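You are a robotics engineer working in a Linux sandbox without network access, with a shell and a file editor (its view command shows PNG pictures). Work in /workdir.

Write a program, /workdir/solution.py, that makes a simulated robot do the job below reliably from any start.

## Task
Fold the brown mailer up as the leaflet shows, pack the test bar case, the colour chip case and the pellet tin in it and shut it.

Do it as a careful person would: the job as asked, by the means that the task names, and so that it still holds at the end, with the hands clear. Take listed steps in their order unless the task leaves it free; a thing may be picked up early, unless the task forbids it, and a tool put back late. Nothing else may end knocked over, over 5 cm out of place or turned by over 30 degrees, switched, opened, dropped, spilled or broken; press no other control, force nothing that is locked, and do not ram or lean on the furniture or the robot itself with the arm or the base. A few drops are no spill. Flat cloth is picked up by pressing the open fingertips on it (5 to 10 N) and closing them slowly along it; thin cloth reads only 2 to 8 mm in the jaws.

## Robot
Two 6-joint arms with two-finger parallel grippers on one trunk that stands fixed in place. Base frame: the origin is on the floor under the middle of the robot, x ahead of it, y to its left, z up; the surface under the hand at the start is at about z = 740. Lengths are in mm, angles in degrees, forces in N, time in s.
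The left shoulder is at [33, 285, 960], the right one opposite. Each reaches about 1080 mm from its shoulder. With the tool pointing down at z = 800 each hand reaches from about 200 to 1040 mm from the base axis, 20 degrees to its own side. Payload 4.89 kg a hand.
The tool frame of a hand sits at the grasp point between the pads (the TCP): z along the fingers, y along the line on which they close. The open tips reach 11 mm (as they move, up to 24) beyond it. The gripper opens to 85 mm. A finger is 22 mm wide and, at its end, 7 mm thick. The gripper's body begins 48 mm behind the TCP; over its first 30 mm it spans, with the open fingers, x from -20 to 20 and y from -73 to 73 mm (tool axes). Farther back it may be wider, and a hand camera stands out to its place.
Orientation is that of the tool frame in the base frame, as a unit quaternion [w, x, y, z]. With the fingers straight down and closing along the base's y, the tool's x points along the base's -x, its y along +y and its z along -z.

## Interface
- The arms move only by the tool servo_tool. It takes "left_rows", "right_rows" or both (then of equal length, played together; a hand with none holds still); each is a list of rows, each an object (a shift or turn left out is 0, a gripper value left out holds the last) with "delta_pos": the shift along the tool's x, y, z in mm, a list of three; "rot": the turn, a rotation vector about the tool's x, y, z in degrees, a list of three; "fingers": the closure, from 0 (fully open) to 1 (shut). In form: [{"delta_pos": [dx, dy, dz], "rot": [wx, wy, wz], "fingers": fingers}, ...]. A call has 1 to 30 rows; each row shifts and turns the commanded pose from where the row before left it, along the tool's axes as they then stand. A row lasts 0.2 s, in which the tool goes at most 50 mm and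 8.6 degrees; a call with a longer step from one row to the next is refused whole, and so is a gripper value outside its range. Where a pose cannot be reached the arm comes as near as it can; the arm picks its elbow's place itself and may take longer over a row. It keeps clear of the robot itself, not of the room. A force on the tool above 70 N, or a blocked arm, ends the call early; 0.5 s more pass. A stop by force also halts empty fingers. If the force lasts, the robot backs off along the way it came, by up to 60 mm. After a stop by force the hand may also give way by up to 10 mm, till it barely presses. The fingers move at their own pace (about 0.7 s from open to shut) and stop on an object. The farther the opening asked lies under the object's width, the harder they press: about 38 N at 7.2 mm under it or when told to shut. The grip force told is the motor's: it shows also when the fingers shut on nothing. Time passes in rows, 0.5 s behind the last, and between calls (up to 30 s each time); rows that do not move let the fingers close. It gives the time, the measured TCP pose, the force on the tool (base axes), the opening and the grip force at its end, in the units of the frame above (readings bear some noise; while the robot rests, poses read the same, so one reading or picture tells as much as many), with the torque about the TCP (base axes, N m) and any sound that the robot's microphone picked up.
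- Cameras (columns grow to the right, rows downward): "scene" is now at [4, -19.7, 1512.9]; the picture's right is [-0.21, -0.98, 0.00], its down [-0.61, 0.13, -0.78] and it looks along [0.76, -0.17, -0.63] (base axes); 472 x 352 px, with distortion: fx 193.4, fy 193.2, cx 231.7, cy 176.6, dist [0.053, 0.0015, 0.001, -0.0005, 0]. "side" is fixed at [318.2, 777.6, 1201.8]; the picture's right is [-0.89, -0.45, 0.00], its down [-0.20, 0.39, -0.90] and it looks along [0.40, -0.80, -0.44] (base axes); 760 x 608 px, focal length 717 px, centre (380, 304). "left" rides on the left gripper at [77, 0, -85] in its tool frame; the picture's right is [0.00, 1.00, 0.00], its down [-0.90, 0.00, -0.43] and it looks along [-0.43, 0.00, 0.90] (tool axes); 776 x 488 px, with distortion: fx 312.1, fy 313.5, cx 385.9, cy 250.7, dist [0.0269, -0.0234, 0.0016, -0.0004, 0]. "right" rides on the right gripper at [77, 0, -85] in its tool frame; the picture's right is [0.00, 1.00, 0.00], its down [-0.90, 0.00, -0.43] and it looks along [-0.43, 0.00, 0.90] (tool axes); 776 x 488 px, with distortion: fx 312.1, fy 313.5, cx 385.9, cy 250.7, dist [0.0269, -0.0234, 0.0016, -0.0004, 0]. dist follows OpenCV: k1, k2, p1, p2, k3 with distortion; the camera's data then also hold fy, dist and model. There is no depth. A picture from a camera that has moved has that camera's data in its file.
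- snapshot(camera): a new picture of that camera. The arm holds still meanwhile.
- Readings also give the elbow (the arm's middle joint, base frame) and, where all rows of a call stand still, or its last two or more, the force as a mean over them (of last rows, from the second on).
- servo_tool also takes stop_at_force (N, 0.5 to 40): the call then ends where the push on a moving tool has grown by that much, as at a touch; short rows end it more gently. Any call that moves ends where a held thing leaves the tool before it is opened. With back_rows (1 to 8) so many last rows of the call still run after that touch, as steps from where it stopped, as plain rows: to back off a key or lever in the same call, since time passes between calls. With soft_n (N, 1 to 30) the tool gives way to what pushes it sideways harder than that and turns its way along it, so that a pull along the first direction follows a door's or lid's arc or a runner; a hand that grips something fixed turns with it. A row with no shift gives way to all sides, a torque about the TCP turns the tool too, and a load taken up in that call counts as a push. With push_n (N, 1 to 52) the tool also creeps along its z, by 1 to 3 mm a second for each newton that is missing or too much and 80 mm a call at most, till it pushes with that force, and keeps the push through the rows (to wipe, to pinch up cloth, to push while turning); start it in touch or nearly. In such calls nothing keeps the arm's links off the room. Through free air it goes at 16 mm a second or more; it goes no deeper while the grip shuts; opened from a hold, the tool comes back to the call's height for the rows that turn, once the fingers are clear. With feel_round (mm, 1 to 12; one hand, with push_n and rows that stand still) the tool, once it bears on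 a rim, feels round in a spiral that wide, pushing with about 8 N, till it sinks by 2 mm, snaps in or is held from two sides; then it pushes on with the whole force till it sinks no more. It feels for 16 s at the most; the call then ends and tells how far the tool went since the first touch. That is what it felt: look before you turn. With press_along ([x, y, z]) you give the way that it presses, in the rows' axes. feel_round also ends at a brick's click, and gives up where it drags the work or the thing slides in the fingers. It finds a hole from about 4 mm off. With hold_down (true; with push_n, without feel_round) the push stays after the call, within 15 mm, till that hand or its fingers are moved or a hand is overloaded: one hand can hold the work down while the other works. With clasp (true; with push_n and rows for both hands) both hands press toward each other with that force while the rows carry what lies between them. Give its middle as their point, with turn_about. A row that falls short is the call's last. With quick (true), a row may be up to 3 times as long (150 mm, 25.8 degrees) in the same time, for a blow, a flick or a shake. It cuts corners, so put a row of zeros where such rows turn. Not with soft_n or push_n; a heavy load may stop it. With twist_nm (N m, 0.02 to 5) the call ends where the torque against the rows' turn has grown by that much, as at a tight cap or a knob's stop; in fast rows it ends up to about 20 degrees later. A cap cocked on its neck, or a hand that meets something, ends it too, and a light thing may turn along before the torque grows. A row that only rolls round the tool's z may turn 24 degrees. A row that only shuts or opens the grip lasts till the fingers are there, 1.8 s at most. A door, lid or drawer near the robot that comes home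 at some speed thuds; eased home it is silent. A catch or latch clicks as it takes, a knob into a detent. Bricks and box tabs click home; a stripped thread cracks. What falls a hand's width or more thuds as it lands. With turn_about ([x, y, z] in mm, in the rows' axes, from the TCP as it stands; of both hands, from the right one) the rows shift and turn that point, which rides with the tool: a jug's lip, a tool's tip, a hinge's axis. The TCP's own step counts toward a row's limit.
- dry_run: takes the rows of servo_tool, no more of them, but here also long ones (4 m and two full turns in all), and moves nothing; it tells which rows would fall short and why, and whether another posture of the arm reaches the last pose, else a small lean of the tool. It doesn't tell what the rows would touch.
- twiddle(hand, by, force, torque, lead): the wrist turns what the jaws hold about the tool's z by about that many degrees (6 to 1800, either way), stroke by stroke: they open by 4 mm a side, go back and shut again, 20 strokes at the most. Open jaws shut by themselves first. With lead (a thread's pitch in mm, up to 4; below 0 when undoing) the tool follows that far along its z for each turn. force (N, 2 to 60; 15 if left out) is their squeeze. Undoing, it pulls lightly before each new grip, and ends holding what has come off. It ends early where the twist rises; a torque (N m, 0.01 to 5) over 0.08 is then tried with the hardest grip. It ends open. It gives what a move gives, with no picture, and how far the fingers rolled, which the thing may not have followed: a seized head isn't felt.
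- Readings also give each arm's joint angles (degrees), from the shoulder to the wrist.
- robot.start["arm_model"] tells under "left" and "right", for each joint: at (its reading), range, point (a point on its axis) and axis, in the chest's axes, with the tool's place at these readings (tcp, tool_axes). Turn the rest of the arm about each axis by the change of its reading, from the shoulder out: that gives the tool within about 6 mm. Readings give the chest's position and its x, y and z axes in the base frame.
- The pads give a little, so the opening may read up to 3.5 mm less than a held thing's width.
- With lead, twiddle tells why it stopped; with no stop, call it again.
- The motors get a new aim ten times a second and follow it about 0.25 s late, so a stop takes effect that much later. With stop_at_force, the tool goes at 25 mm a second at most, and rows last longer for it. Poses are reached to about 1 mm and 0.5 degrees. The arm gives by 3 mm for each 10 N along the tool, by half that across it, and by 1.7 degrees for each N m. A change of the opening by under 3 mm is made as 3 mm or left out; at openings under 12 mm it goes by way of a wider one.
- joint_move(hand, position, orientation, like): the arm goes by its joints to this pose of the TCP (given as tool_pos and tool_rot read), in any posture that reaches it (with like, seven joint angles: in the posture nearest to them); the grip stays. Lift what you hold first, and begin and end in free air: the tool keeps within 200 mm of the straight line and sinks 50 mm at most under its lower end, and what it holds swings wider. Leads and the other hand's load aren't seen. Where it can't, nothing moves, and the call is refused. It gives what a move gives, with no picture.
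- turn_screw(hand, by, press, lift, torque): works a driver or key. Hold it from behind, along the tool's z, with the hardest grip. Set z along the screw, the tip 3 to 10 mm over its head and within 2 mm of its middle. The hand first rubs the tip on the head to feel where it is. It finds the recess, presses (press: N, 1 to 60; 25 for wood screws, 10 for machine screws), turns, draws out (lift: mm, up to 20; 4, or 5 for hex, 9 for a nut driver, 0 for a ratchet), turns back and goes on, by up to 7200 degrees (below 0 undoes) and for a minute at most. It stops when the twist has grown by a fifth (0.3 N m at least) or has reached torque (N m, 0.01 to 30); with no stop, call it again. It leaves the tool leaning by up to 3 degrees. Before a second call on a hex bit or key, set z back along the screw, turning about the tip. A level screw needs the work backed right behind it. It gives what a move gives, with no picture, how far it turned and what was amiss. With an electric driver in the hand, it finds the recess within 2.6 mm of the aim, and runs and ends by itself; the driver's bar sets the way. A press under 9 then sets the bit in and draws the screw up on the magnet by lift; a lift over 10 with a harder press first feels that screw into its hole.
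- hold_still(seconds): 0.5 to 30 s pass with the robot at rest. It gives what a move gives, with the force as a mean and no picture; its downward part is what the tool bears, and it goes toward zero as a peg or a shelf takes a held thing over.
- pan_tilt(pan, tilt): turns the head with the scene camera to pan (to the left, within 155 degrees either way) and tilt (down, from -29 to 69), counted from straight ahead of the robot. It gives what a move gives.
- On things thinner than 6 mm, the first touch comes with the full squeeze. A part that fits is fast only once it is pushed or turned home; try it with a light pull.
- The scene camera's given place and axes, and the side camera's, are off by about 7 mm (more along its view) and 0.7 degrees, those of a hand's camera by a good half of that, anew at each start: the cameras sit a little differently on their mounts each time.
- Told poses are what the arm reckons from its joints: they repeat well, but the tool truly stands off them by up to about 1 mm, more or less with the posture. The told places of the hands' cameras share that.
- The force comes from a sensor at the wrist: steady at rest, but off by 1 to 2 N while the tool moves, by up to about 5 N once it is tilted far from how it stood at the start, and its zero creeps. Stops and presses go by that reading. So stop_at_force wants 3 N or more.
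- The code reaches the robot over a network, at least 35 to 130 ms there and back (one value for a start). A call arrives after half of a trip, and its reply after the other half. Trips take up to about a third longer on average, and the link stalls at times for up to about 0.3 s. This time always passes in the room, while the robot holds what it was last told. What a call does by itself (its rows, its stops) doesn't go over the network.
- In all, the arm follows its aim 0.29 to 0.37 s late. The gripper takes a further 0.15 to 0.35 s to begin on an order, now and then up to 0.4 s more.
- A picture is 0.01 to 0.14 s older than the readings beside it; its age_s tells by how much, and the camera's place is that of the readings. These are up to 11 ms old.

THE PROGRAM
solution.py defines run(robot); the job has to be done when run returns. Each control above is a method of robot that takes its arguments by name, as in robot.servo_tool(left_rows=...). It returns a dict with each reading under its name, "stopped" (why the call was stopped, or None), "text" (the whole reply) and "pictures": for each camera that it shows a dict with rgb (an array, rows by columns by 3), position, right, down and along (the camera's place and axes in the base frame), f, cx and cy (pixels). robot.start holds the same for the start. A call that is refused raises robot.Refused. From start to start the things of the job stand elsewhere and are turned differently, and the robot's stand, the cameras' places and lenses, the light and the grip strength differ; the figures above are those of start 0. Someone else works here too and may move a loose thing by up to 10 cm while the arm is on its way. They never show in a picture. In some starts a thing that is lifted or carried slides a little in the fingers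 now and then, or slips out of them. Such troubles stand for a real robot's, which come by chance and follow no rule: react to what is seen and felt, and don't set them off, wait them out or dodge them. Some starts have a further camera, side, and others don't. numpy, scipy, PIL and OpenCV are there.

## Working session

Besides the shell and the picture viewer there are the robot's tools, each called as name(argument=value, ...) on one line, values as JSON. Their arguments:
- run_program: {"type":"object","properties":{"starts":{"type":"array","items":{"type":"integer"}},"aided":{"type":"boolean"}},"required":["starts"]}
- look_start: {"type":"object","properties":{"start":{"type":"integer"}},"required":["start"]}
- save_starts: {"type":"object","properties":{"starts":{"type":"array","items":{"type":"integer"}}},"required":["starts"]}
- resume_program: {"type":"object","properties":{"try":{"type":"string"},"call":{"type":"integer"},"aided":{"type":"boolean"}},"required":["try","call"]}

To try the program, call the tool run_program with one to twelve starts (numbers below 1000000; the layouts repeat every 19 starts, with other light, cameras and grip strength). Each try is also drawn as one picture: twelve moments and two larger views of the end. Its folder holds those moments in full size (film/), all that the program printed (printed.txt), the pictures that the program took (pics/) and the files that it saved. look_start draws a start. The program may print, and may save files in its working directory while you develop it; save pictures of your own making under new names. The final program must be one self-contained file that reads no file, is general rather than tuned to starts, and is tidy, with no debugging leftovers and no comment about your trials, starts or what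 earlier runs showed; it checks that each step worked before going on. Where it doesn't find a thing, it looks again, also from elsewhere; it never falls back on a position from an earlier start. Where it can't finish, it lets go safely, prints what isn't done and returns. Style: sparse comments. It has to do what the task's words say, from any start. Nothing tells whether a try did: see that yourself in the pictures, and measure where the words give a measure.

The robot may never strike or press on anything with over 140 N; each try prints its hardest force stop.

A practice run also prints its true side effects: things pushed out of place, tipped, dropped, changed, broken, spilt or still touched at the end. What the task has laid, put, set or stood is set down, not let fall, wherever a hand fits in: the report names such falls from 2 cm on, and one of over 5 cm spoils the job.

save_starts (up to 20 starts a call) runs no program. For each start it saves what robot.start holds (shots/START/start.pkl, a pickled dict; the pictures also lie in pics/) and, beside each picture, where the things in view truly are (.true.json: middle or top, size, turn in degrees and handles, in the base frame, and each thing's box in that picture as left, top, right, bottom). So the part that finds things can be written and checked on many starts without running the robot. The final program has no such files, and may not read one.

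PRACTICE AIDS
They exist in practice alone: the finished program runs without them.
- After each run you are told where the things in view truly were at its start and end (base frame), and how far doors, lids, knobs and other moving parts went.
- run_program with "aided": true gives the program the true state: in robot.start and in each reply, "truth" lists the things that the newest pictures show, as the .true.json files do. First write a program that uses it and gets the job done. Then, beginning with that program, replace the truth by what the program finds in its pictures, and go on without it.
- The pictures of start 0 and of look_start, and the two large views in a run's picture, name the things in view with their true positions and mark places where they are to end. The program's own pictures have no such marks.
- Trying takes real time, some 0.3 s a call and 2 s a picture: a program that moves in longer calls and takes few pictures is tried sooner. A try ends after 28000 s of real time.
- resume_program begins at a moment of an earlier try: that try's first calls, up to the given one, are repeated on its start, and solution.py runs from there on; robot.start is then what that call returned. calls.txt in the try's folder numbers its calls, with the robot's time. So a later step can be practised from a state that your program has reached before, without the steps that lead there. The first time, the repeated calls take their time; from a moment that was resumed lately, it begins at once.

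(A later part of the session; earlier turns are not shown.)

```bash
cd /workdir && cat dev/see.py
```

```text
def mirrored(half):
    return half + [(-u, v) for u, v in reversed(half)]


def blank():
    """The flat mailer: for each panel its parent, a point and the axis of its crease, and its outline."""
    panels = {
        'base': (None, None, None, mirrored([(98.3, -56.5), (98.3, 56.5)])),
        'front': ('base', -56.5 * Y, -X, mirrored([(7, -111), (12, -119.7), (95.5, -119.7), (95.5, -56.5)])),
        'back': ('base', 56.5 * Y, X, mirrored([(95.5, 56.5), (95.5, 119.6)])),
        'lid': ('back', 119.6 * Y, X, mirrored([(87.5, 119.6), (87.5, 229)])),
        'tuck': ('lid', 229 * Y, X, mirrored([(82.4, 229), (82.4, 266), (79, 277), (72, 283.5), (62, 286.6)]))}
    ear = [(95, 60), (144, 60), (147.8, 65), (147.8, 102), (123, 115.7), (95, 117.5)]
    wing = [(87, 121.5), (101, 126), (114, 134), (126, 146.5), (141.3, 168.5), (141.3, 204.3), (87, 223)]
    inner = [(168.2, 53.7), (229.8, 51), (229.8, 41), (232, 39), (232, 21), (229.8, 19)]
    for side in SIDES:
        hand = hand_of(side)
        for name, parent, crease, outline in (
                ('front ear', 'front', 95, [(u, -v) for u, v in ear]),
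                ('back ear', 'back', 95, ear),
                ('wall', 'base', 98.3, [(98.3, -58), (161.3, -58), (161.3, 58), (98.3, 58)]),
                ('top', hand + ' wall', 161.3, [(161.3, -54), (168.2, -54), (168.2, 54), (161.3, 54)]),
                ('inner', hand + ' top', 168.2, inner + [(u, -v) for u, v in reversed(inner)]),
                ('wing', 'lid', 87, wing)):
            panels[f'{hand} {name}'] = parent, side * crease * X, -side * Y, [(side * u, v) for u, v in outline]
    return panels


PANELS = blank()
BAR, CHIPS, TIN = 'test bar case', 'colour chip case', 'pellet tin'
SIZES = {BAR: (92, 44, 18), CHIPS: (78, 50, 17), TIN: (52, 52, 18)}
MIDDLE = vec(0, 47, 0)
Thing = namedtuple('Thing', 'place yaw sure')
MOUNTS = {hand: [f'{hand} camera {i}' for i in range(6)] for hand in HANDS}


def edge_marks(outline):
    """Points along an outline, each with its outward normal."""
    corners = np.array(outline, float)
    turn = np.sign(cv2.contourArea(corners.astype(np.float32), True))
    marks = []
    for a, b in zip(corners, np.roll(corners, -1, 0)):
        length, d = np.linalg.norm(b - a), unit(b - a)
        if length > 15:
            marks += [(*(a + d * t), turn * d[1], -turn * d[0]) for t in span(4, length - 4, 5)]
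    return np.array(marks)


MARKS = {name: edge_marks(panel[3]) for name, panel in PANELS.items()}


def placed(state):
    """Axes and origin of each panel in the base frame."""
    frames = {}
    for name, (parent, point, axis, _) in PANELS.items():
        if parent is None:
            frames[name] = rot(Z, state['yaw']), vec(state['x'], state['y'], state['z'] + CARD / 2)
        else:
            (R, t), D = frames[parent], rot(axis, state[name])
            frames[name] = R @ D, t + R @ (point - D @ point)
    return frames


def sample(image, px):
    px = px.astype(np.float32)
    return cv2.remap(np.float32(image), px[..., 0], px[..., 1], cv2.INTER_LINEAR)


def grid(middle, half_x, half_y, step, z):
    x, y = (m + np.arange(-half, half, step) for m, half in zip(middle, (half_x, half_y)))
    return np.stack(np.broadcast_arrays(x[None], y[:, None], z), -1).astype(float)


class Picture:
    def __init__(self, camera, data):
        self.camera, self.data, self.rgb = camera, data, data['rgb'].astype(np.float32)
        self.position = vec(*data['position'])
        self.axes = np.array([data['right'], data['down'], data['along']], float).T
        self.free = np.ones(self.rgb.shape[:2], bool)
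        if camera in HANDS:
            self.free[int(data['cy']) + 55:] = False

    def balance(self, white):
        """Sorts the pixels into card and table, given the table's colour."""
        self.colour = self.rgb / np.float32(white)
        r, g, b = cv2.split(cv2.GaussianBlur(self.colour, (0, 0), 0.8))
        self.light = (r + g + b) / 3 + 1e-3
        self.warmth = self.colour[..., 0] - self.colour[..., 2]
        self.card = (r - b > 0.27 * self.light) & (r - g > 0.15 * self.light) & (self.light > 0.1) & self.free
        self.table = (abs(r - b) < 0.2 * self.light) & (abs(r - g) < 0.12 * self.light) & (self.light > 0.5) & self.free

    def brightest(self, state):
        """The colour of the table top, which is the lightest large thing in a wide view."""
        px = self.project(grid((760, 0), 200, 480, 10, state['z']), state)
        rgb = sample(self.rgb, px)[sample(self.free, px) > 0.9]
        low, high = np.percentile(rgb[:, 2], (55, 85))
        return np.median(rgb[(rgb[:, 2] >= low) & (rgb[:, 2] <= high)], 0)

    def eye(self, state):
        if self.camera not in MOUNTS:
            return self.position, self.axes
        fix = vec(*(state[k] for k in MOUNTS[self.camera]))
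        return self.position + self.axes @ fix[:3], self.axes @ cv2.Rodrigues(np.radians(fix[3:]))[0]

    def project(self, points, state):
        position, axes = self.eye(state)
        p, data = (points - position) @ axes, self.data
        depth = np.maximum(p[..., 2], 1e-3)
        x, y = np.clip(p[..., 0] / depth, -1.8, 1.8), np.clip(p[..., 1] / depth, -1.4, 1.4)
        k1, k2, p1, p2, k3 = data.get('dist', [0] * 5)
        r2 = np.minimum(x * x + y * y, 2.6)
        grow = 1 + r2 * (k1 + r2 * (k2 + r2 * k3))
        x, y = x * grow + 2 * p1 * x * y + p2 * (r2 + 2 * x * x), y * grow + 2 * p2 * x * y + p1 * (r2 + 2 * y * y)
        return np.stack([data['f'] * x + data['cx'], data.get('fy', data['f']) * y + data['cy']], -1)

    def face(self, frame, flat):
        """Points on the side of a panel that this camera sees."""
        R, t = frame
        return np.asarray(flat) @ R[:, :2].T + t + R[:, 2] * np.sign((self.position - t) @ R[:, 2]) * CARD / 2

    def silhouette(self, state, frames):
        mask = np.zeros(self.free.shape, np.uint8)
        for name, panel in PANELS.items():
            px = self.project(self.face(frames[name], panel[3]), state)
            cv2.fillPoly(mask, [np.round(px * 8).astype(np.int32)], 1, shift=3)
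        return mask

    def edges(self, state, frames, within):
        """Finds the card's edge near each mark on the outline: marks, their normals and the edge's offset."""
        mask = self.silhouette(state, frames).astype(np.float32)
        steps = np.arange(-within - 5, within + 5.1, 0.5)
        found, tried = {}, 0
        for name, marks in MARKS.items():
            at = lambda flat: self.project(self.face(frames[name], flat), state)
            px, along = at(marks[:, :2]), at(marks[:, :2] + marks[:, [3, 2]] * (-1, 1))
            normal = (along - px)[:, ::-1] * (1, -1)
            normal /= np.linalg.norm(normal, axis=1, keepdims=True) + 1e-9
            normal *= np.sign(((at(marks[:, :2] + marks[:, 2:]) - px) * normal).sum(1))[:, None]
            line = lambda image, d: sample(image, px[:, None] + normal[:, None] * d[:, None])
            outer = (line(mask, vec(2, 4, 7)).max(1) < 0.5) & (line(mask, vec(-2, -4)).min(1) > 0.5)
            outer &= line(self.free, vec(-5, 5)).min(1) > 0.9
            if not outer.any():
                continue
            card, table, warmth = (line(image, steps) for image in (self.card, self.table, self.warmth))
            fall = np.maximum(warmth[:, :-2] - warmth[:, 2:], 0)
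            rows = []
            for i in np.flatnonzero(outer):
                ends = [k for k in np.flatnonzero((card[i, :-1] >= 0.5) & (card[i, 1:] < 0.5))
                        if 9 < k < len(steps) - 10 and card[i, k - 5] > 0.5 and table[i, k + 9] > 0.5]
                tried += card[i].mean() > 0.9 or table[i].max() > 0.5
                if ends:
                    k = min(ends, key=lambda k: abs(steps[k]))
                    weight = fall[i, k - 6:k + 4] ** 2 + 1e-9
                    offset = weight @ steps[k - 5:k + 5] / weight.sum()
                    rows.append((*marks[i, :2], *normal[i], px[i] @ normal[i] + offset))
            if rows:
                found[name] = np.array(rows)
        return found, tried


def settle(state, errors, loose, scale, rounds=3):
    """Robust least squares over the loose entries of a state; loose maps each to its guess and spread."""
    keys = list(loose)
    guess, spread = np.array([loose[k] for k in keys], float).T
    for _ in range(rounds):
        e = errors(state)
        J = np.array([(errors({**state, k: state[k] + 0.02}) - e) / 0.02 for k in keys]).T
        weight = 0.3 / (1 + (e / scale) ** 2)
        off = (vec(*(state[k] for k in keys)) - guess) / spread ** 2
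        step = np.linalg.solve(J.T @ (J * weight[:, None]) + np.diag(spread ** -2), J.T @ (e * weight) + off)
        state = {**state, **{k: state[k] - d for k, d in zip(keys, step)}}
    return state


def fit(pictures, state, spreads, searches=(12, 6, 3, 2)):
    """Lays the mailer's outline on the pictures; gives the state and the share of the outline that was met."""
    loose = {k: (state[k], s) for k, s in spreads.items()}
    for within in searches:
        frames = placed(state)
        edges = [picture.edges(state, frames, within) for picture in pictures]

        def errors(state):
            frames = placed(state)
            return np.concatenate([(picture.project(picture.face(frames[name], rows[:, :2]), state) * rows[:, 2:4]).sum(1)
                                   - rows[:, 4] for picture, (found, _) in zip(pictures, edges) for name, rows in found.items()])
        if sum(len(rows) for found, _ in edges for rows in found.values()) < 20:
            return state, 0.0
        state = settle(state, errors, loose, within / 4)
    return state, np.count_nonzero(abs(errors(state)) < 1.2) / sum(tried for _, tried in edges)


def misfit(pictures, state):
    """The number of pixels that speak against a state, less those that speak for it."""
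    frames = placed(state)
    masks = [(picture, picture.silhouette(state, frames).view(bool)) for picture in pictures]
    return sum(np.count_nonzero(mask & picture.table) - np.count_nonzero(mask & picture.card) for picture, mask in masks)


def scan(pictures, state, key):
    """Tries angles for one crease and keeps the best; a change has to pay."""
    cost = lambda angle: misfit(pictures, {**state, key: angle}) + 8 * abs(angle - state[key])
    return {**state, key: min([state[key], *range(-45, 126, 5)], key=cost)}


def find_edge(picture, state):
    """How far ahead the table begins."""
    points = grid((600, 0), 330, 420, 3, state['z'])
    top = sample(picture.table | picture.card & (picture.light > 0.45), picture.project(points, state)) > 0.5
    top = cv2.morphologyEx(np.uint8(top), cv2.MORPH_OPEN, np.ones((1, 15), np.uint8))
    return float(np.median(points[0, top.argmax(1), 0]))


def middle_of(state):
    return vec(state['x'], state['y'], state['z']) + rot(Z, state['yaw']) @ MIDDLE


def laid(state, middle, yaw):
    """The state with the blank's middle at another place."""
    x, y, _ = middle - rot(Z, yaw) @ MIDDLE
    return {**state, 'x': x, 'y': y, 'yaw': yaw}


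def hunt(pictures, state, turns=(0,)):
    """Searches for a mailer that is not where it was thought to be, setting out from each of the turns."""
    def rated(middle, yaw):
        trial = laid(state, middle, yaw)
        return misfit(pictures, trial), yaw, middle

    def descend(turn):
        best = rated(middle_of(state), state['yaw'] + turn)
        for size in (48, 24, 12, 5):
            for _ in range(6):
                cost, yaw, middle = best
                around = [rated(middle + d * shift, yaw + d * spin) for d in (-size, size) for shift, spin in ((X, 0), (Y, 0), (0, 0.25))]
                best = min(best, *around, key=lambda trial: trial[0])
                if best[0] == cost:
                    break
        return best
    _, yaw, middle = min(map(descend, turns), key=lambda trial: trial[0])
    return laid(state, middle, wrap(yaw))


def find_blank(picture, state):
    """The place of the flat mailer, roughly, or None."""
    points = grid((740, 0), 420, 520, 4, state['z'])
    card = sample(picture.card & (picture.light > 0.4), picture.project(points, state)) > 0.5
    count, labels, stats, _ = cv2.connectedComponentsWithStats(np.uint8(card))
    if count < 2 or stats[1:, 4].max() * 16 < 40000:
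        return None
    return hunt([picture], laid(state, points[labels == 1 + stats[1:, 4].argmax()].mean(0), 0), range(0, 360, 20))


def find_case(picture, state, name, points):
    length, width, height = SIZES[name]
    r, g, b = cv2.split(cv2.GaussianBlur(picture.colour, (0, 0), 0.6))
    tint = np.minimum(b - g, b - r) if name == BAR else np.minimum(g - r, g - b)
    painted = (tint > (0.3 if name == BAR else 0.17) * picture.light) & (picture.light > 0.1)
    step = points[0, 1, 0] - points[0, 0, 0]
    shadows = []
    for z in (1, height - 1):
        mask = np.uint8(sample(painted, picture.project(points + z * Z, state)) > 0.5)
        count, labels = cv2.connectedComponents(cv2.dilate(mask, np.ones((int(18 / step),) * 2, np.uint8)))
        if count < 2:
            return None
        largest = 1 + np.bincount(labels[mask > 0], minlength=count)[1:].argmax()
        hull = cv2.convexHull(cv2.findNonZero(mask * (labels == largest)))
        shadows.append(cv2.fillConvexPoly(np.zeros_like(mask), hull, 1) > 0)
    # What the case covers both at its foot and at its top is its footprint.
    inside = points[shadows[0] & shadows[1]][:, :2]
    if len(inside) * step ** 2 < 0.4 * length * width:
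        return None
    (x, y), (a, b), turn = cv2.minAreaRect(np.float32(inside))
    error = max(abs(max(a, b) + step - length), abs(min(a, b) + step - width))
    return Thing(vec(x, y, state['z']), turn if a > b else turn + 90, error < 7)


def find_tin(picture, state, points):
    """The bare lid mirrors the room, so the tin is known by a faint circle round a white label with a coloured band."""
    step = points[0, 1, 0] - points[0, 0, 0]
    length, _, height = SIZES[TIN]
    px = picture.project(points + height * Z, state)
    blur = lambda image, mm: cv2.GaussianBlur(image, (0, 0), mm / step)
    mean = lambda image, weights: cv2.filter2D(image, -1, weights / np.abs(weights).sum())
    colour = blur(sample(picture.colour, px), 0.8)
    light = colour.mean(2) + 0.05
    layers = np.log(light), np.ptp(colour, axis=2) / light
    n = int(length / 2 / step) + 3
    y, x = np.mgrid[-n:n + 1, -n:n + 1] * step
    disc = np.hypot(x, y) < length / 2 - 2
    spreads = [np.sqrt(mean(layer ** 2, disc) - mean(layer, disc) ** 2 + 0.05 ** 2) for layer in layers]

    def label(turn):
        c, s = cs(turn)
        along, across = abs(x * c + y * s), y * c - x * s
        paper = (along < 20) & (abs(across) < 13.7)
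        band = paper & (across > 8.7)
        text = (along < 9) & (abs(across - 2.5) < 4.5) | (along < 16) & (abs(across + 7.5) < 2.5)
        wanted = [disc * (w - w[disc].mean()) / w[disc].std() / disc.sum() for w in (0.6 * paper - 0.7 * band - 0.7 * text, 1.0 * band)]
        return np.prod([np.maximum(cv2.filter2D(layer, -1, w), 0) / s for layer, w, s in zip(layers, wanted, spreads)], 0)
    down, across = np.gradient(layers[0], step)
    strength = blur(across ** 2 + down ** 2, 1.2) + 0.02 ** 2
    ring, angle = np.exp(-(np.hypot(x, y) - length / 2) ** 2), 2 * np.arctan2(y, x)
    rim = (mean(blur(across ** 2 - down ** 2, 1.2) / strength, ring * np.cos(angle))
           + mean(blur(2 * across * down, 1.2) / strength, ring * np.sin(angle)))
    score = np.max([label(turn) for turn in range(0, 360, 10)], 0) * rim
    score *= (mean(layers[1], disc) < 0.22) & (mean(sample(picture.free, px), disc) > 0.99)
    best = np.unravel_index(score.argmax(), score.shape)
    return Thing(points[best], None, True) if score[best] > 0.32 else None


def find_thing(picture, state, name, points):
    return find_tin(picture, state, points) if name == TIN else find_case(picture, state, name, points)


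def find_spots(picture, state, points):
    """Rough places of the things to pack: the bluest spot, the greenest, and a grey one that is darker than the table."""
    step = points[0, 1, 0] - points[0, 0, 0]
    disc = lambda mm: cv2.getStructuringElement(cv2.MORPH_ELLIPSE, (2 * round(mm / step / 2) + 1,) * 2)
    mean = lambda image, mm: cv2.filter2D(np.float32(image), -1, disc(mm) / disc(mm).sum(), borderType=cv2.BORDER_REPLICATE)
    px = picture.project(points + 12 * Z, state)
    seen = sample(picture.free, px) > 0.99
    colour, light = sample(picture.colour, px), sample(picture.light, px)
    r, g, b = cv2.split(mean(colour, 80) / (mean(light, 80)[..., None] + 0.05))
    card = cv2.dilate(np.uint8(sample(picture.card, px) > 0.5), disc(10)) > 0
    dark = np.clip(1 - light / (cv2.morphologyEx(light, cv2.MORPH_CLOSE, disc(90)) + 1e-3), 0, 0.4) * ~card
    blue, green = 2 * np.minimum(b - g, b - r), 4 * np.minimum(g - r, g - b)
    grey = 3 * (mean(dark, 60) - mean(dark, 130)) - 3 * np.maximum(np.maximum(blue, green) - 0.03, 0)
    grey -= 10 * mean(light < 0.25, 100) + (mean(light, 130) < 0.55)
    spots = {}
    for name, score in ((BAR, blue), (CHIPS, green), (TIN, grey)):
        best = np.unravel_index((score * seen).argmax(), score.shape)
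        if score[best] > 0.1:
            spots[name] = points[best]
    return spots


class Eyes:
    """Knows where the mailer is, how far each crease is bent and how the hands' cameras truly sit."""

    def __init__(self, robot):
        self.robot, self.whites = robot, {}
        self.state = dict.fromkeys([*PANELS, *MOUNTS['left'], *MOUNTS['right'], 'x', 'y', 'yaw'], 0.0)
        self.state['z'] = 740.0

    def take(self, camera):
        picture = Picture(camera, self.robot.snapshot(camera=camera)['pictures'][camera])
        if camera not in self.whites:
            self.whites[camera] = picture.brightest(self.state)
        picture.balance(self.whites[camera])
        return picture

    def calibrate(self, pictures):
        spreads = {'x': 20, 'y': 20, 'yaw': 10}
        state, _ = fit(pictures, hunt(pictures[:2], self.state, (-15, 0, 15)), spreads, (16, 8))
        for keys in MOUNTS.values():
            spreads.update(zip(keys, (3, 3, 7, 0.4, 0.4, 0.4)))
        state, share = fit(pictures, state, spreads, (12, 6, 3, 2, 2))
        if share < 0.65:
            raise Trouble('the mailer was not made out')
        self.state = state

    def track(self, pictures, expected):
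        """Measures the mailer anew and tells whether that worked."""
        guess = {**self.state, **expected}
        spreads = {'x': 5, 'y': 5, 'yaw': 3, **{k: 6 for k in PANELS if k in expected or abs(guess[k]) > 3}}

        def refine(state):
            for key in expected:
                state = scan(pictures, state, key)
            return fit(pictures, state, spreads)
        state, share = refine(guess)
        if share < 0.7:
            state, share = max((state, share), refine(hunt(pictures, guess, range(-50, 51, 25))), key=lambda result: result[1])
        if share > 0.4:
            self.state = state
        return share > 0.4
```

```bash
cd /workdir && sed -n 275,440p dev/job.py
```

```text
        if self.arms.gap(hand_of(side)) < SIZES[name][1] - 6:
            raise Trouble(f'the {name} slipped out')

    def set_down(self, side, depth, spread):
        """Lowers what the hand holds until it stands, and lets go."""
        arms, hand = self.arms, hand_of(side)
        arms.feel(hand, -(depth + 6) * Z, 3, 2, laden=True)
        self.load = None
        arms.shift(hand, 0 * Z, arms.gap(hand) + spread, rest=4)
        arms.shift(hand, 40 * Z, step=10)

    def route(self, x):
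        """Places and turns of the blank's middle on its way to lying straight with its floor at x."""
        start, yaw = self.middle(), self.state['yaw']
        goal = vec(x + MIDDLE[1], 0, start[2])
        steps = max(2, int(np.linalg.norm(goal - start) / 15))
        return ([(place, yaw) for place in np.linspace(start, goal, steps)]
                + [(goal, yaw + turn) for turn in span(0, wrap(-90 - yaw), 4)])

    def stations(self):
        """Where the floor has to lie to raise the front wall off the table, and where the lid is within reach."""
        far = max(545, self.edge + 147)
        return far, min(far, 630)

    def room(self, place):
        """How far a place is from all that the blank will cover."""
        far, near = self.stations()
        poses = self.route(far) + [(vec(near + MIDDLE[1], 0, place[2]), -90)]
        outline = np.concatenate([marks[:, :2] for marks in MARKS.values()]) - MIDDLE[:2]
        return min(np.linalg.norm(outline - ((place - middle) @ rot(Z, yaw))[:2], axis=1).min() for middle, yaw in poses)

    def in_the_way(self, name, place, margin):
        stretch = np.linalg.norm(place[:2] - ARM_BASES[self.side_for(place)])
        return self.room(place) < np.hypot(*SIZES[name][:2]) / 2 + margin or stretch > 930 - margin

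    def parking(self, name, place):
        side, view = self.side_for(place), self.table_view
        spots = grid((self.edge + 210, -side * 400), 131, 121, 20, place[2]).reshape(-1, 3)
        for spot in sorted(spots, key=lambda spot: np.linalg.norm(spot - place)):
            patch = grid(spot - self.bias, 70, 70, 10, spot[2])
            empty = (sample(view.table, view.project(patch, self.state)) > 0.5) | (np.linalg.norm(patch - place, axis=-1) < 70)
            apart = all(np.linalg.norm(spot - other) > 140 for key, other in self.places.items() if key != name)
            if apart and empty.mean() > 0.9 and not self.in_the_way(name, spot, 90):
                return spot
        raise Trouble(f'no free place for the {name}')

    def put_aside(self, name, attempt):
        thing = self.seek(name)
        if self.in_the_way(name, thing.place, 75):
            shift = self.local(self.parking(name, thing.place)) - self.local(thing.place)
            side = self.pick(name, thing)
            p, R = self.arms.at(hand_of(side))
            self.carry(name, side, [(p + 24 * Z, R, None), (p + shift + 24 * Z, R, None), (p + shift + 8 * Z, R, None)])
            self.set_down(side, 8, 16)
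            self.arms.shift(hand_of(side), 150 * Z)
            self.places[name] = thing.place + self.arms.axes @ shift
            thing = self.seek(name)
        return not self.in_the_way(name, thing.place, 75)

    def slide(self, x):
        """Slides the blank along its route as far as one hold of two fingertips allows."""
        route = self.route(x)[:16]
        spots = [spot for name, spot in PRESS_SPOTS if abs(self.state[name]) < 5]
        tracks = [np.array([middle + rot(Z, yaw) @ (spot - MIDDLE) for middle, yaw in route]) for spot in spots]

        def merit(pair):
            good = pair[0][:, 1] - pair[1][:, 1] > 190
            for side, track in zip(SIDES, pair):
                good &= (track[:, 0] > max(self.edge + 30, 410)) & (np.linalg.norm(track[:, :2] - ARM_BASES[side], axis=1) < 875)
            apart = np.linalg.norm(pair[0][0] - pair[1][0])
            return int(np.cumprod(good).sum()) * (apart > 290), apart
        pair = max(((a, b) for a in tracks for b in tracks), key=merit)
        count = merit(pair)[0]
        if count < 2:
            raise Trouble('no hold for sliding the mailer')

        def ways(steps, height):
            return {hand_of(side): [tip(self.local(track[i]) + height * Z, lean(side * X, 8)) for i in steps]
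                    for side, track in zip(SIDES, pair)}
        self.arms.move(ways([0], 160))
        self.arms.move(ways([0], 14))
        self.arms.move(ways([0], -2), step=4, rest=1)
        self.arms.move(ways(range(count), -2), step=8, rest=1)
        self.arms.move(ways([count - 1], 14), step=5)
        self.arms.move(ways([count - 1], 220))
        # The fingertips creep on the card, so it follows them only in part.
        self.eyes.state = laid(self.state, *(0.25 * a + 0.75 * b for a, b in zip(route[0], route[count - 1])))
        self.set_frame()
        self.look()

    def lay_straight(self, x, attempt):
        self.let_go()
        if not attempt:
            self.look()
        for _ in range(12):
            if abs(self.state['x'] - x) < 7 and abs(self.state['y']) < 25 and abs(wrap(self.state['yaw'] + 90)) < 3:
                return True
            self.slide(x)


class Folding(Handling):
    """The steps of the leaflet. Card springs back, so each crease is bent well past its angle and held there."""

    def floor_at(self, side, p, R, out):
        """Lowers one fingertip onto the table at p; gives its height there."""
        hand = hand_of(side)
        self.go(side, pad(p + 50 * Z, R, out), pad(p + 6 * Z, R, out))
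        if not self.arms.feel(hand, -12 * Z):
            raise Trouble('the table was not felt')
        height = (self.arms.at(hand)[0] - pad(p, R, out)[0])[2] - 0.4
        if height > 3.5:
            raise Trouble('the finger came down on something')
        return height

    def preload(self, side, at, out, force):
        """Pushes on the card's edge until friction will lift it; gives the depth that it took."""
        hand = hand_of(side)
        self.go(side, at(-6), step=2, rest=2)
        zero, depth = self.arms.force(hand), 1.0
        for _ in range(6):
            self.go(side, at(depth), step=2, rest=2)
            missing = force - (self.arms.force(hand) - zero) @ out
            if missing < 0.15 * force:
                return depth
            depth += min(missing / 3, 3.5)
        raise Trouble('the edge of the card was not felt')

    def get_under(self, side, *way):
        if self.go(side, *way, step=4, stop_at_force=7):
            raise Trouble('the finger did not get under the card')

    def front_wall(self, attempt):
        self.hold(-1, (15, 34, CARD), lean(-X, 33, -X), 50, drag=-3 * Y)
        self.worked = ['front', *ears('front')]
        R, z0 = lean(-Y, 6, X), 0

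        def at(depth, angle=0, u=25, behind=0):
            c, s = cs(angle)
            return pad(vec(u, -56.5 - (63 - depth) * c - behind * s, z0 + (63 - depth) * s - behind * c), R, -Y)
        self.go(1, home(1), pad(vec(200, -128, 150), R, -Y))
        if self.state['front'] < 15:
            z0 = self.floor_at(1, vec(25, -128, 0), R, -Y)
            depth = self.preload(1, at, -Y, 15 + 2 * attempt)
            self.go(1, *(at(depth, a) for a in span(2, 36, 2)), rest=4)
            self.go(1, *(at(depth * a / 36, a) for a in span(33, 18, 3)), at(-3, 16), at(-12, 16))
        else:
            self.go(1, at(-40, 30, 50))
        R = lean(-Y, 35, X)
        self.go(1, at(-12, 5, 50), step=10)
        self.get_under(1, at(9, 7, 50))
        self.go(1, *(at(11, a, 50, 2) for a in span(10, 163, 6)))
        self.arms.wait(8)
        self.go(1, *(at(11, a, 50, 2) for a in span(155, 75, 8)), at(-20, 75, 50, 2))
        self.look({'front': 90, **dict.fromkeys(ears('front'), -30)})
        return self.state['front'] > 80

    def hold_floor(self, side):
        self.hold(side, (side * 31, 0, CARD), lean((side * 0.6, -0.8, 0), 13, (side * 0.5, -1, 0)), 45)

    def hold_flap(self):
        self.hold(-1, (-178, 0, CARD), lean(-X, 30, -X), 50, OPEN)

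    def push_lid(self, top, back_to):
        """Gets a finger behind the tuck and swings the back wall up by it."""
        low = max(self.state['back'] - 11, 6)
        p, R, gap = under_lid(low, 170)
```

```bash
cd /workdir && cat tmp/d4.py; echo ------; cat dev/dry.py; echo ------; cat dev/model.py; echo -----; cat dev/dbg.py; echo ----; cat B; ls runs | tail -20
```

```text
exec(open('/workdir/dev/dry.py').read())
B={n+k:x for n in 'LR' for k,x in (('FE',90),('BE',90),('O',90),('T',92),('I',87))}
A={'F':90,'B':89,'lid':0,**B}
J=FJ(back=89,lid=0); J.seek=lambda n:Thing(vec(-64 if n==BAR else 61,3,0),90,True)
J.close_up(0); check('close',J,A,None,14)
for name in (BAR,CHIPS):
    J=FJ(back=89,lid=0); J.seek=lambda n:Thing(vec(0,3,0),90,True); J.places[name]=vec(0,0,0); J.pack(name,0); check('push',J,A,None,14)
------
# offline: way points of the real steps against the panel model
import sys,types
src=''.join(open(f'/workdir/dev/{f}.py').read() for f in ('core','see','job')); exec(src)
M=types.ModuleType('m'); exec(open('/workdir/dev/model.py').read(),M.__dict__)
class FA(Arms):
    def __init__(s):
        s.origin,s.axes=np.zeros(3),np.eye(3); s.clicks=0; s.aim={hand_of(d):home(d)[:2] for d in SIDES}; s.g=dict.fromkeys(HANDS,40); s.rec=[]
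    def wait(s,t): pass
    def sync(s,*h): pass
    def set_frame(s,*a): pass
    def measured(s,h): return s.aim[h]
    def gap(s,h): return s.g[h]
    def force(s,h): return vec(0,0,0)
    def move(s,ways,step=40,turn=8,rest=0,laden=False,**o):
        for rows,now,i in s.plan(ways,6,5):
            for h in ways:
                if 'fingers' in rows[h]: s.g[h]=OPEN*(1-rows[h]['fingers'])
                s.rec.append((h,*now[h],s.g[h]))
            s.aim.update(now)
        return False
    def feel(s,h,by,*a,**k):
        if s.floor is None: s.shift(h,by*.5); return True
        t=s.fingertip(h); by=vec(*by); n=min(1,(t[2]-s.floor)/-by[2]); s.shift(h,by*n); return n<1
    def press(s,*a): pass
class FJ(Folding):
    def __init__(s,**st):
        s.arms=FA(); s.eyes=types.SimpleNamespace(state={**dict.fromkeys(PANELS,0.),'x':0,'y':0,'z':0,'yaw':0,**st}); s.up=Z; s.holder=None; s.way_out=[]; s.places={}; s.load=None; s.arms.floor=None
    def look(s,e=None): pass
    def preload(s,side,at,*a): s.go(side,at(3)); return 3
    def floor_at(s,side,p,R,out): s.go(side,pad(p+50*Z,R,out),pad(p,R,out)); return 0
    def hold(s,side,spot,*a,**k):
        s.arms.floor=spot[2]; Bench.hold(s,side,spot,*a,**k); s.arms.floor=None
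def check(tag,J,ang,keys=('lid','tuck','LW','RW'),lim=16,skip=''):
    o={}; hg=999; last={}
    for n,(h,p,R,g) in enumerate(J.arms.rec):
        last[h]=(p,R,g)
        if len(last)==2 and n%3==0: hg=min(hg,M.handgap(*last.values()))
        for k,d in M.clear(p,R,g,ang,lim).items():
            a,b=k.split(':')
            if (keys is None or a in keys) and b not in skip and d<o.get(h[0]+'.'+k,(99,))[0]: o[h[0]+'.'+k]=(d,tuple(np.int32(p+R[:,2]*reach(g)).tolist()))
    print(tag,'hands',round(hg),{k:v for k,v in o.items()}); J.arms.rec=[]
------
import numpy as np, pickle, cv2
from scipy.spatial.transform import Rotation as Rot
from scipy.spatial import cKDTree
from PIL import Image
AM=pickle.load(open('/workdir/shots/0/start.pkl','rb'))['arm_model']
J=[0,1,3,4,5,6]
def rv(a): return Rot.from_rotvec(a).as_matrix()
class Arm:
    def __init__(s,h):
        m=AM[h]; s.at=np.array(m['at'])[J]; s.rng=np.array(m['range'])[J]
        s.pt=np.array(m['point'])[J]+[0,0,960]; s.ax=np.array(m['axis'])[J]; s.ax/=np.linalg.norm(s.ax,axis=1)[:,None]
        s.tcp=np.array(m['tcp'])+[0,0,960]; s.R0=Rot.from_matrix(np.array(m['tool_axes']).T).as_matrix()
    def fk(s,q):
        R=np.eye(3);t=np.zeros(3);P=[];Ax=[]
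        for i in range(6):
            p=R@s.pt[i]+t; a=R@s.ax[i]; P.append(p);Ax.append(a)
            D=rv(a*np.radians(q[i]-s.at[i])); R=D@R; t=D@(t-p)+p
        return R@s.tcp+t,R@s.R0,np.array(P),np.array(Ax)
    def ik(s,p,R,q=None,n=60):
        q=np.array(s.at if q is None else q,float)
        for _ in range(n):
            p0,R0,P,Ax=s.fk(q)
            e=np.r_[p-p0,Rot.from_matrix(R@R0.T).as_rotvec()*200]
            if np.linalg.norm(e)<0.05: break
            Jm=np.r_[np.cross(Ax,p0-P).T,Ax.T*200]
            d=np.degrees(np.linalg.solve(Jm.T@Jm+25*np.eye(6),Jm.T@e))
            q+=d*min(1,15/np.abs(d).max())
        return q,np.linalg.norm(e)
    def margin(s,q): return np.minimum(q-s.rng[:,0],s.rng[:,1]-q)
    def capsules(s,q):
        p,R,P,Ax=s.fk(q); z=R[:,2]
        el=P[2]; up=P[1]+Ax[1]*((el-P[1])@Ax[1])
        inn=P[3]+Ax[2]*0
        off=(P[4]-P[3]); n=off/np.linalg.norm(off)
        e2=el+n*(((P[3]-el)@n)+0)
        return [(P[3]-n*55,P[4]-n*10,45),(P[4]-(P[5]-P[4])*0.5,P[5],45),(P[5]-z*55,P[5]+z*100,42),(e2,P[3],42)]
ARMS={h:Arm(h) for h in ('left','right')}
def boxpts(c,hs,R=np.eye(3),d=3.0):
    g=[np.linspace(-h,h,max(2,int(np.ceil(2*h/d))+1)) for h in hs]
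    G=np.stack(np.meshgrid(*g,indexing='ij'),-1).reshape(-1,3)
    G=G[(np.abs(np.abs(G)-hs)<1e-6).any(1)]
    return G@R.T+c
def link(a,b,hx,r,d=3.0):
    a=np.array([0,*a]);b=np.array([0,*b]);v=b-a;L=np.linalg.norm(v);v=v/L
    return boxpts((a+b)/2,np.array([hx,r,L/2+r*0.7]),np.c_[[1,0,0],np.cross(v,[1,0,0]),v],d)
def tiplen(op):
    y=op/2+7.5-13.2; return -77.2+np.sqrt(57.5**2-y*y)+44.4
_G={}
def gripper(op):
    """surface points in the tool frame and a label each: 0 pad, 1 finger, 2 body, 3 camera"""
    op=round(op)
    if op in _G: return _G[op]
    y=op/2; L=tiplen(op); piv=(y+7.5,L-44.4); kn=(y+25.5,L-51)
    a=np.arctan2(piv[0]-13.2,piv[1]+77.2); da=np.arctan2(37,44)-a
    dr=(30.6+31.7*np.cos(-0.119+da),-83.2+31.7*np.sin(-0.119+da))
    F=[(boxpts([0,y+3.3,L-18.75],np.array([11,3.3,18.75]),d=2),0),(boxpts([0,y+9.5,L-23],np.array([7.5,3,16])),1),
       (link(piv,kn,13.5,6),1),(link((y+7,L-38),piv,13.5,6),1),(link((13.2,-77.2),piv,19.5,5.5),1),(link(kn,dr,6,5),1),(link((30.6,-83.2),dr,12,6),1)]
    F+= [(p*[1,-1,1],l) for p,l in F]
    F+=[(boxpts([0,0,-77],np.array([19.5,37,13]),d=4),2),(boxpts([0,0,-100],np.array([30,41,10]),d=5),2)]
    t=np.linspace(0,2*np.pi,48,endpoint=False)
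    F+=[(np.concatenate([np.c_[41*np.cos(t),41*np.sin(t),t*0+z] for z in range(-240,-108,6)]),2)]
    Rc=np.array([[0,1,0],[-.9,0,-.43],[-.43,0,.9]]).T
    F+=[(boxpts(np.array([77,0,-85])-Rc[:,2]*14,np.array([14,14,14]),Rc,4),3),(boxpts([55,0,-104],np.array([20,8,6]),d=5),3)]
    F+=[(boxpts([-42,0,-105],np.array([15,16,16]),d=4),4)]
    _G[op]=(np.concatenate([p for p,l in F]),np.concatenate([np.full(len(p),l) for p,l in F])); return _G[op]
def mir(P,s): return [(s*x,y) for x,y in P]
PAN={'base':(None,None,None,[(-98.3,-56.5),(98.3,-56.5),(98.3,56.5),(-98.3,56.5)]),
 'F':('base',(0,-56.5),(-1,0),[(-95.5,-56.5),(95.5,-56.5),(95.5,-119.5),(-95.5,-119.5)]),
 'B':('base',(0,56.5),(1,0),[(-95.5,56.5),(95.5,56.5),(95.5,119.5),(-95.5,119.5)]),
 'lid':('B',(0,119.6),(1,0),[(-87,119.6),(87,119.6),(87,229),(-87,229)]),
 'tuck':('lid',(0,229),(1,0),[(-82,229),(82,229),(82,270),(77,281),(66,285),(-66,285),(-77,281),(-82,270)])}
for s,n in ((1,'R'),(-1,'L')):
    ax=(0,-s)
    PAN[n+'FE']=('F',(95*s,0),ax,mir([(95,-60),(143,-60),(148,-65),(148,-102),(124,-116),(95,-117.5)],s))
    PAN[n+'BE']=('B',(95*s,0),ax,mir([(95,60),(143,60),(148,65),(148,102),(124,116),(95,117.5)],s))
    PAN[n+'O']=('base',(98.3*s,0),ax,mir([(98.3,-58.5),(162,-58.5),(162,58.5),(98.3,58.5)],s))
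    PAN[n+'T']=(n+'O',(161.3*s,0),ax,mir([(161.3,-54.5),(168.2,-54.5),(168.2,54.5),(161.3,54.5)],s))
    PAN[n+'I']=(n+'T',(168.2*s,0),ax,mir([(168.2,-54.5),(230,-51),(230,51),(168.2,54.5)],s))
    PAN[n+'W']=('lid',(87*s,0),ax,mir([(87,121),(102,126),(118,137),(132,153),(141,170),(141,205),(87,222)],s))
def panels(ang):
    T={}
    for n,(par,pv,ax,poly) in PAN.items():
        if par is None: T[n]=(np.eye(3),np.zeros(3)); continue
        R,t=T[par]; D=rv(np.array([*ax,0.])*np.radians(ang.get(n,0))); p=np.array([*pv,1.3])
        T[n]=(R@D,R@(p-D@p)+t)
    return T
def polydist(Q,poly):
    P=np.array(poly,float); Pn=np.roll(P,-1,0); d=Pn-P
    w=Q[:,None,:]-P[None]; t=np.clip((w*d).sum(-1)/(d*d).sum(-1),0,1)
    dist=np.linalg.norm(w-t[...,None]*d,axis=-1).min(1)
    cr=d[None,:,0]*w[...,1]-d[None,:,1]*w[...,0]
    return np.where((cr>=0).all(1)|(cr<=0).all(1),0,dist)
def clear(p,R,op,ang,lim=12):
    G,lab=gripper(op); W=G@R.T+p; out={}
    for n,(Rp,t) in panels(ang).items():
        Q=(W-t)@Rp; m=np.abs(Q[:,2]-1.3)<lim+2
        if not m.any(): continue
        d=np.hypot(polydist(Q[m,:2],PAN[n][3]),Q[m,2]-1.3)-1.3
        for l in range(5):
            k=lab[m]==l
            if k.any() and d[k].min()<lim: out[n+':'+'pfbcx'[l]]=round(float(d[k].min()),1)
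    for l in range(4):
        z=W[lab==l,2].min()
        if z<lim and l>0: out['table:'+'pfbcx'[l]]=round(float(z),1)
    return out
def handgap(a,b):
    Pa=gripper(a[2])[0]@a[1].T+a[0]; Pb=gripper(b[2])[0]@b[1].T+b[0]
    return cKDTree(Pa).query(Pb[::3])[0].min()
def draw(ang,hands,size=420,span=520,cen=(0,30,110)):
    ims=[]
    for right,up in (((1,0,0),(0,0,1)),((0,1,0),(0,0,1)),((1,0,0),(0,1,0))):
        im=np.full((size,size,3),255,np.uint8); M=np.array([right,up],float)*[[1],[-1]]*size/span
        px=lambda P:((P-cen)@M.T+size/2).astype(int)
        for p,R,op in hands:
            G,lab=gripper(op); q=px(G@R.T+p); k=((q>=0)&(q<size)).all(1)
            im[q[k,1],q[k,0]]=np.array([(220,0,0),(0,0,0),(130,130,130),(0,90,220)])[lab[k]]
        for n,(Rp,t) in panels(ang).items():
            P=np.c_[PAN[n][3],np.full(len(PAN[n][3]),1.3)]@Rp.T+t
            cv2.polylines(im,[px(P)],True,(190,120,20),1)
        ims.append(im)
    return np.concatenate(ims,1)
-----

import time, pickle
np.set_printoptions(precision=1, suppress=True, linewidth=220)
_log=open('log.txt','w'); _print=print
def print(*a): _print(*a,file=_log,flush=True)
TH={}; SPY=[None]
class Spy:
    def __init__(s,r,n=0): s.r=r; s.start=r.start; s.Refused=r.Refused; s.n=n; s.last=r.start; SPY[0]=s; s.t=r.start.get('time',0)
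    def __getattr__(s,k):
        def f(**kw):
            o=getattr(s.r,k)(**kw); s.n+=1; s.last=o; s.t=o.get('time',s.t)
            if k=='snapshot': TH.update({t['name'].replace('brown mailer ',''):{**t,'n':s.n} for t in o.get('truth',[])})
            if o.get('stopped') and 'as much as was asked' not in o['stopped']: print('  !! STOP',s.n,o['stopped'][:110])
            if o.get('heard'): print('  SOUND',s.n,o['heard'])
            if k!='snapshot' and 'left_ft_force' in o:
                print('   c',s.n,k[:5],f"t={s.t:.0f}",*(f"{h[0]}:{JOB[0].arms.local((vec(*o[h+'_tool_pos']),np.eye(3)))[0]} F={JOB[0].arms.axes.T@vec(*o[h+'_ft_force'])} o={o[h+'_opening']}" for h in HANDS if h+'_rows' in kw or k!='servo_tool'),'touch' if o.get('stopped') else '',
                      *(f"{TN[n]}={t['now']:.0f}" for n,t in ((t['name'].replace('brown mailer ',''),t) for t in o.get('truth',[])) if n in TN and TN[n] in JOB[0].worked))
            return o
        return f
JOB=[None]
TN={'front wall':'front','back wall':'back','lid':'lid','tuck flap':'tuck'}
for h in HANDS: TN.update({f'{h} front ear':f'{h} front ear',f'{h} back ear':f'{h} back ear',f'{h} outer wall':f'{h} wall',f'{h} wall top':f'{h} top',f'{h} inner wall':f'{h} inner',f'{h} lid wing':f'{h} wing'})
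def ab(n): return ''.join(w[0] for w in n.split()).upper()+('g' if 'wing' in n else '') if ' ' in n else n
def report(tag,st,share,keys):
    m=TH.get('brown mailer'); tr={TN[n]:t['now'] for n,t in TH.items() if n in TN and t['n']>SPY[0].n-2}
    o=f"  {tag} #{SPY[0].n} q={share:.2f} at={vec(st['x'],st['y'],st['yaw'])}"
    if m and m['n']>SPY[0].n-2: o+=f" err={vec(st['x']-m['centre'][0],st['y']-m['centre'][1],wrap(st['yaw']-m['yaw']))}"
    o+=' '+' '.join(f"{ab(k)}={st[k]:.0f}"+(f"/{tr[k]:.0f}" if k in tr else '') for k in PANELS if k in keys or abs(st[k]-tr.get(k,st[k]))>4)
    print(o)
def hook(cls,name,after):
    old=getattr(cls,name)
    def f(s,*a,**k):
        r=old(s,*a,**k); after(s,r,*a); return r
    setattr(cls,name,f)
def _tracked(s,r,P,e):
    report('look' if r else 'LOST',s.state,max(SHARES),e); SHARES.clear(); LOOKS.append((SPY[0].n,[p.camera for p in P],e,dict(s.state),{n:t for n,t in TH.items() if t['n']>SPY[0].n-2},dict(s.whites))); pickle.dump(LOOKS,open('looks.pkl','wb'))
LOOKS=[]; SHARES=[]
_fit=fit
def fit(P,st,spreads,*a):
    r=_fit(P,st,spreads,*a)
    if not a: SHARES.append(r[1])
    return r
hook(Eyes,'track',_tracked)
hook(Eyes,'calibrate',lambda s,r,P:(report('cal',s.state,1,()),print('  z',s.state['z'],*(vec(*(s.state[k] for k in MOUNTS[h])) for h in HANDS))))
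def _thing(s,r,name,*a):
    t=TH.get(name)
    print('  see',SPY[0].n,name[:4],r and (s.local(r.place)[:2],r.sure),r and t and ((r.place-t['centre'])[:2],r.yaw is not None and round(wrap(r.yaw-t['yaw'],180),1),t['centre'][2],t['tilt']))
hook(Handling,'close_look',_thing)
hook(Handling,'note_spots',lambda s,r,p:print('  spots edge',round(s.edge),{k[:4]:((v-TH[k]['centre'])[:2] if k in TH else v[:2]) for k,v in s.places.items()}))
_achieve=Bench.achieve
SKIP=[None]
def achieve(s,what,*a,**k):
    if SKIP[0] and SKIP[0]!=what: return
    SKIP[0]=None
    print('STEP',what,'call',SPY[0].n,f't={SPY[0].t:.0f}')
    d={k:v for k,v in vars(s).items() if k not in('arms','eyes','table_view')}
    SAVED[what]=pickle.dumps((SPY[0].n,d,s.eyes.state,s.eyes.whites,s.arms.aim,s.arms.origin,s.arms.axes)); pickle.dump(SAVED,open('saved.pkl','wb'))
    if what==globals().get('UNTIL'): raise SystemExit
    return _achieve(s,what,*a,**k)
SAVED={}
Bench.achieve=achieve
_init=Bench.__init__
def init(s,robot):
    _init(s,robot); JOB[0]=s
    if 'RESUME' in globals():
        n,d,s.eyes.state,s.eyes.whites,s.arms.aim,s.arms.origin,s.arms.axes=pickle.loads(RESUME[1]); vars(s).update(d); SKIP[0]=RESUME[0]; SPY[0].n=n
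Bench.__init__=init
_run=run
def run(robot):
    t=time.time()
    try: _run(Spy(robot))
    except SystemExit: pass
    print('END',f't={SPY[0].t:.0f} real={time.time()-t:.0f}')
----
#!/usr/bin/env python3
# ./B [final] [until=STEP] [from=RUN:STEP]
import sys,pickle,ast
src=''.join(open(f'/workdir/dev/{f}.py').read() for f in ('core','see','job'))
if 'final' not in sys.argv:
    src+=open('/workdir/dev/dbg.py').read()
    for a in sys.argv[1:]:
        k,v=a.split('=',1)
        if k=='until': src+=f'UNTIL={v!r}\n'
        if k=='from':
            r,w,*as_=v.split(':'); S=pickle.load(open(f'/workdir/runs/{r}/saved.pkl','rb')); w=[x for x in S if w in x][0]
            src+=f'RESUME={(as_[0] if as_ else w,S[w])!r}\n'; print(w,'call',pickle.loads(S[w])[0])
        if k=='with': src+=open(f'/workdir/dev/{v}.py').read()
ast.parse(src); open('/workdir/solution.py','w').write(src)
039_start15
039_start16
039_start18
039_start8
040_start12
041_start12
042_start12
043_start12
044_start20
044_start24
044_start25
044_start26
044_start27
044_start28
044_start31
044_start32
044_start33
044_start34
044_start35
044_start36
```

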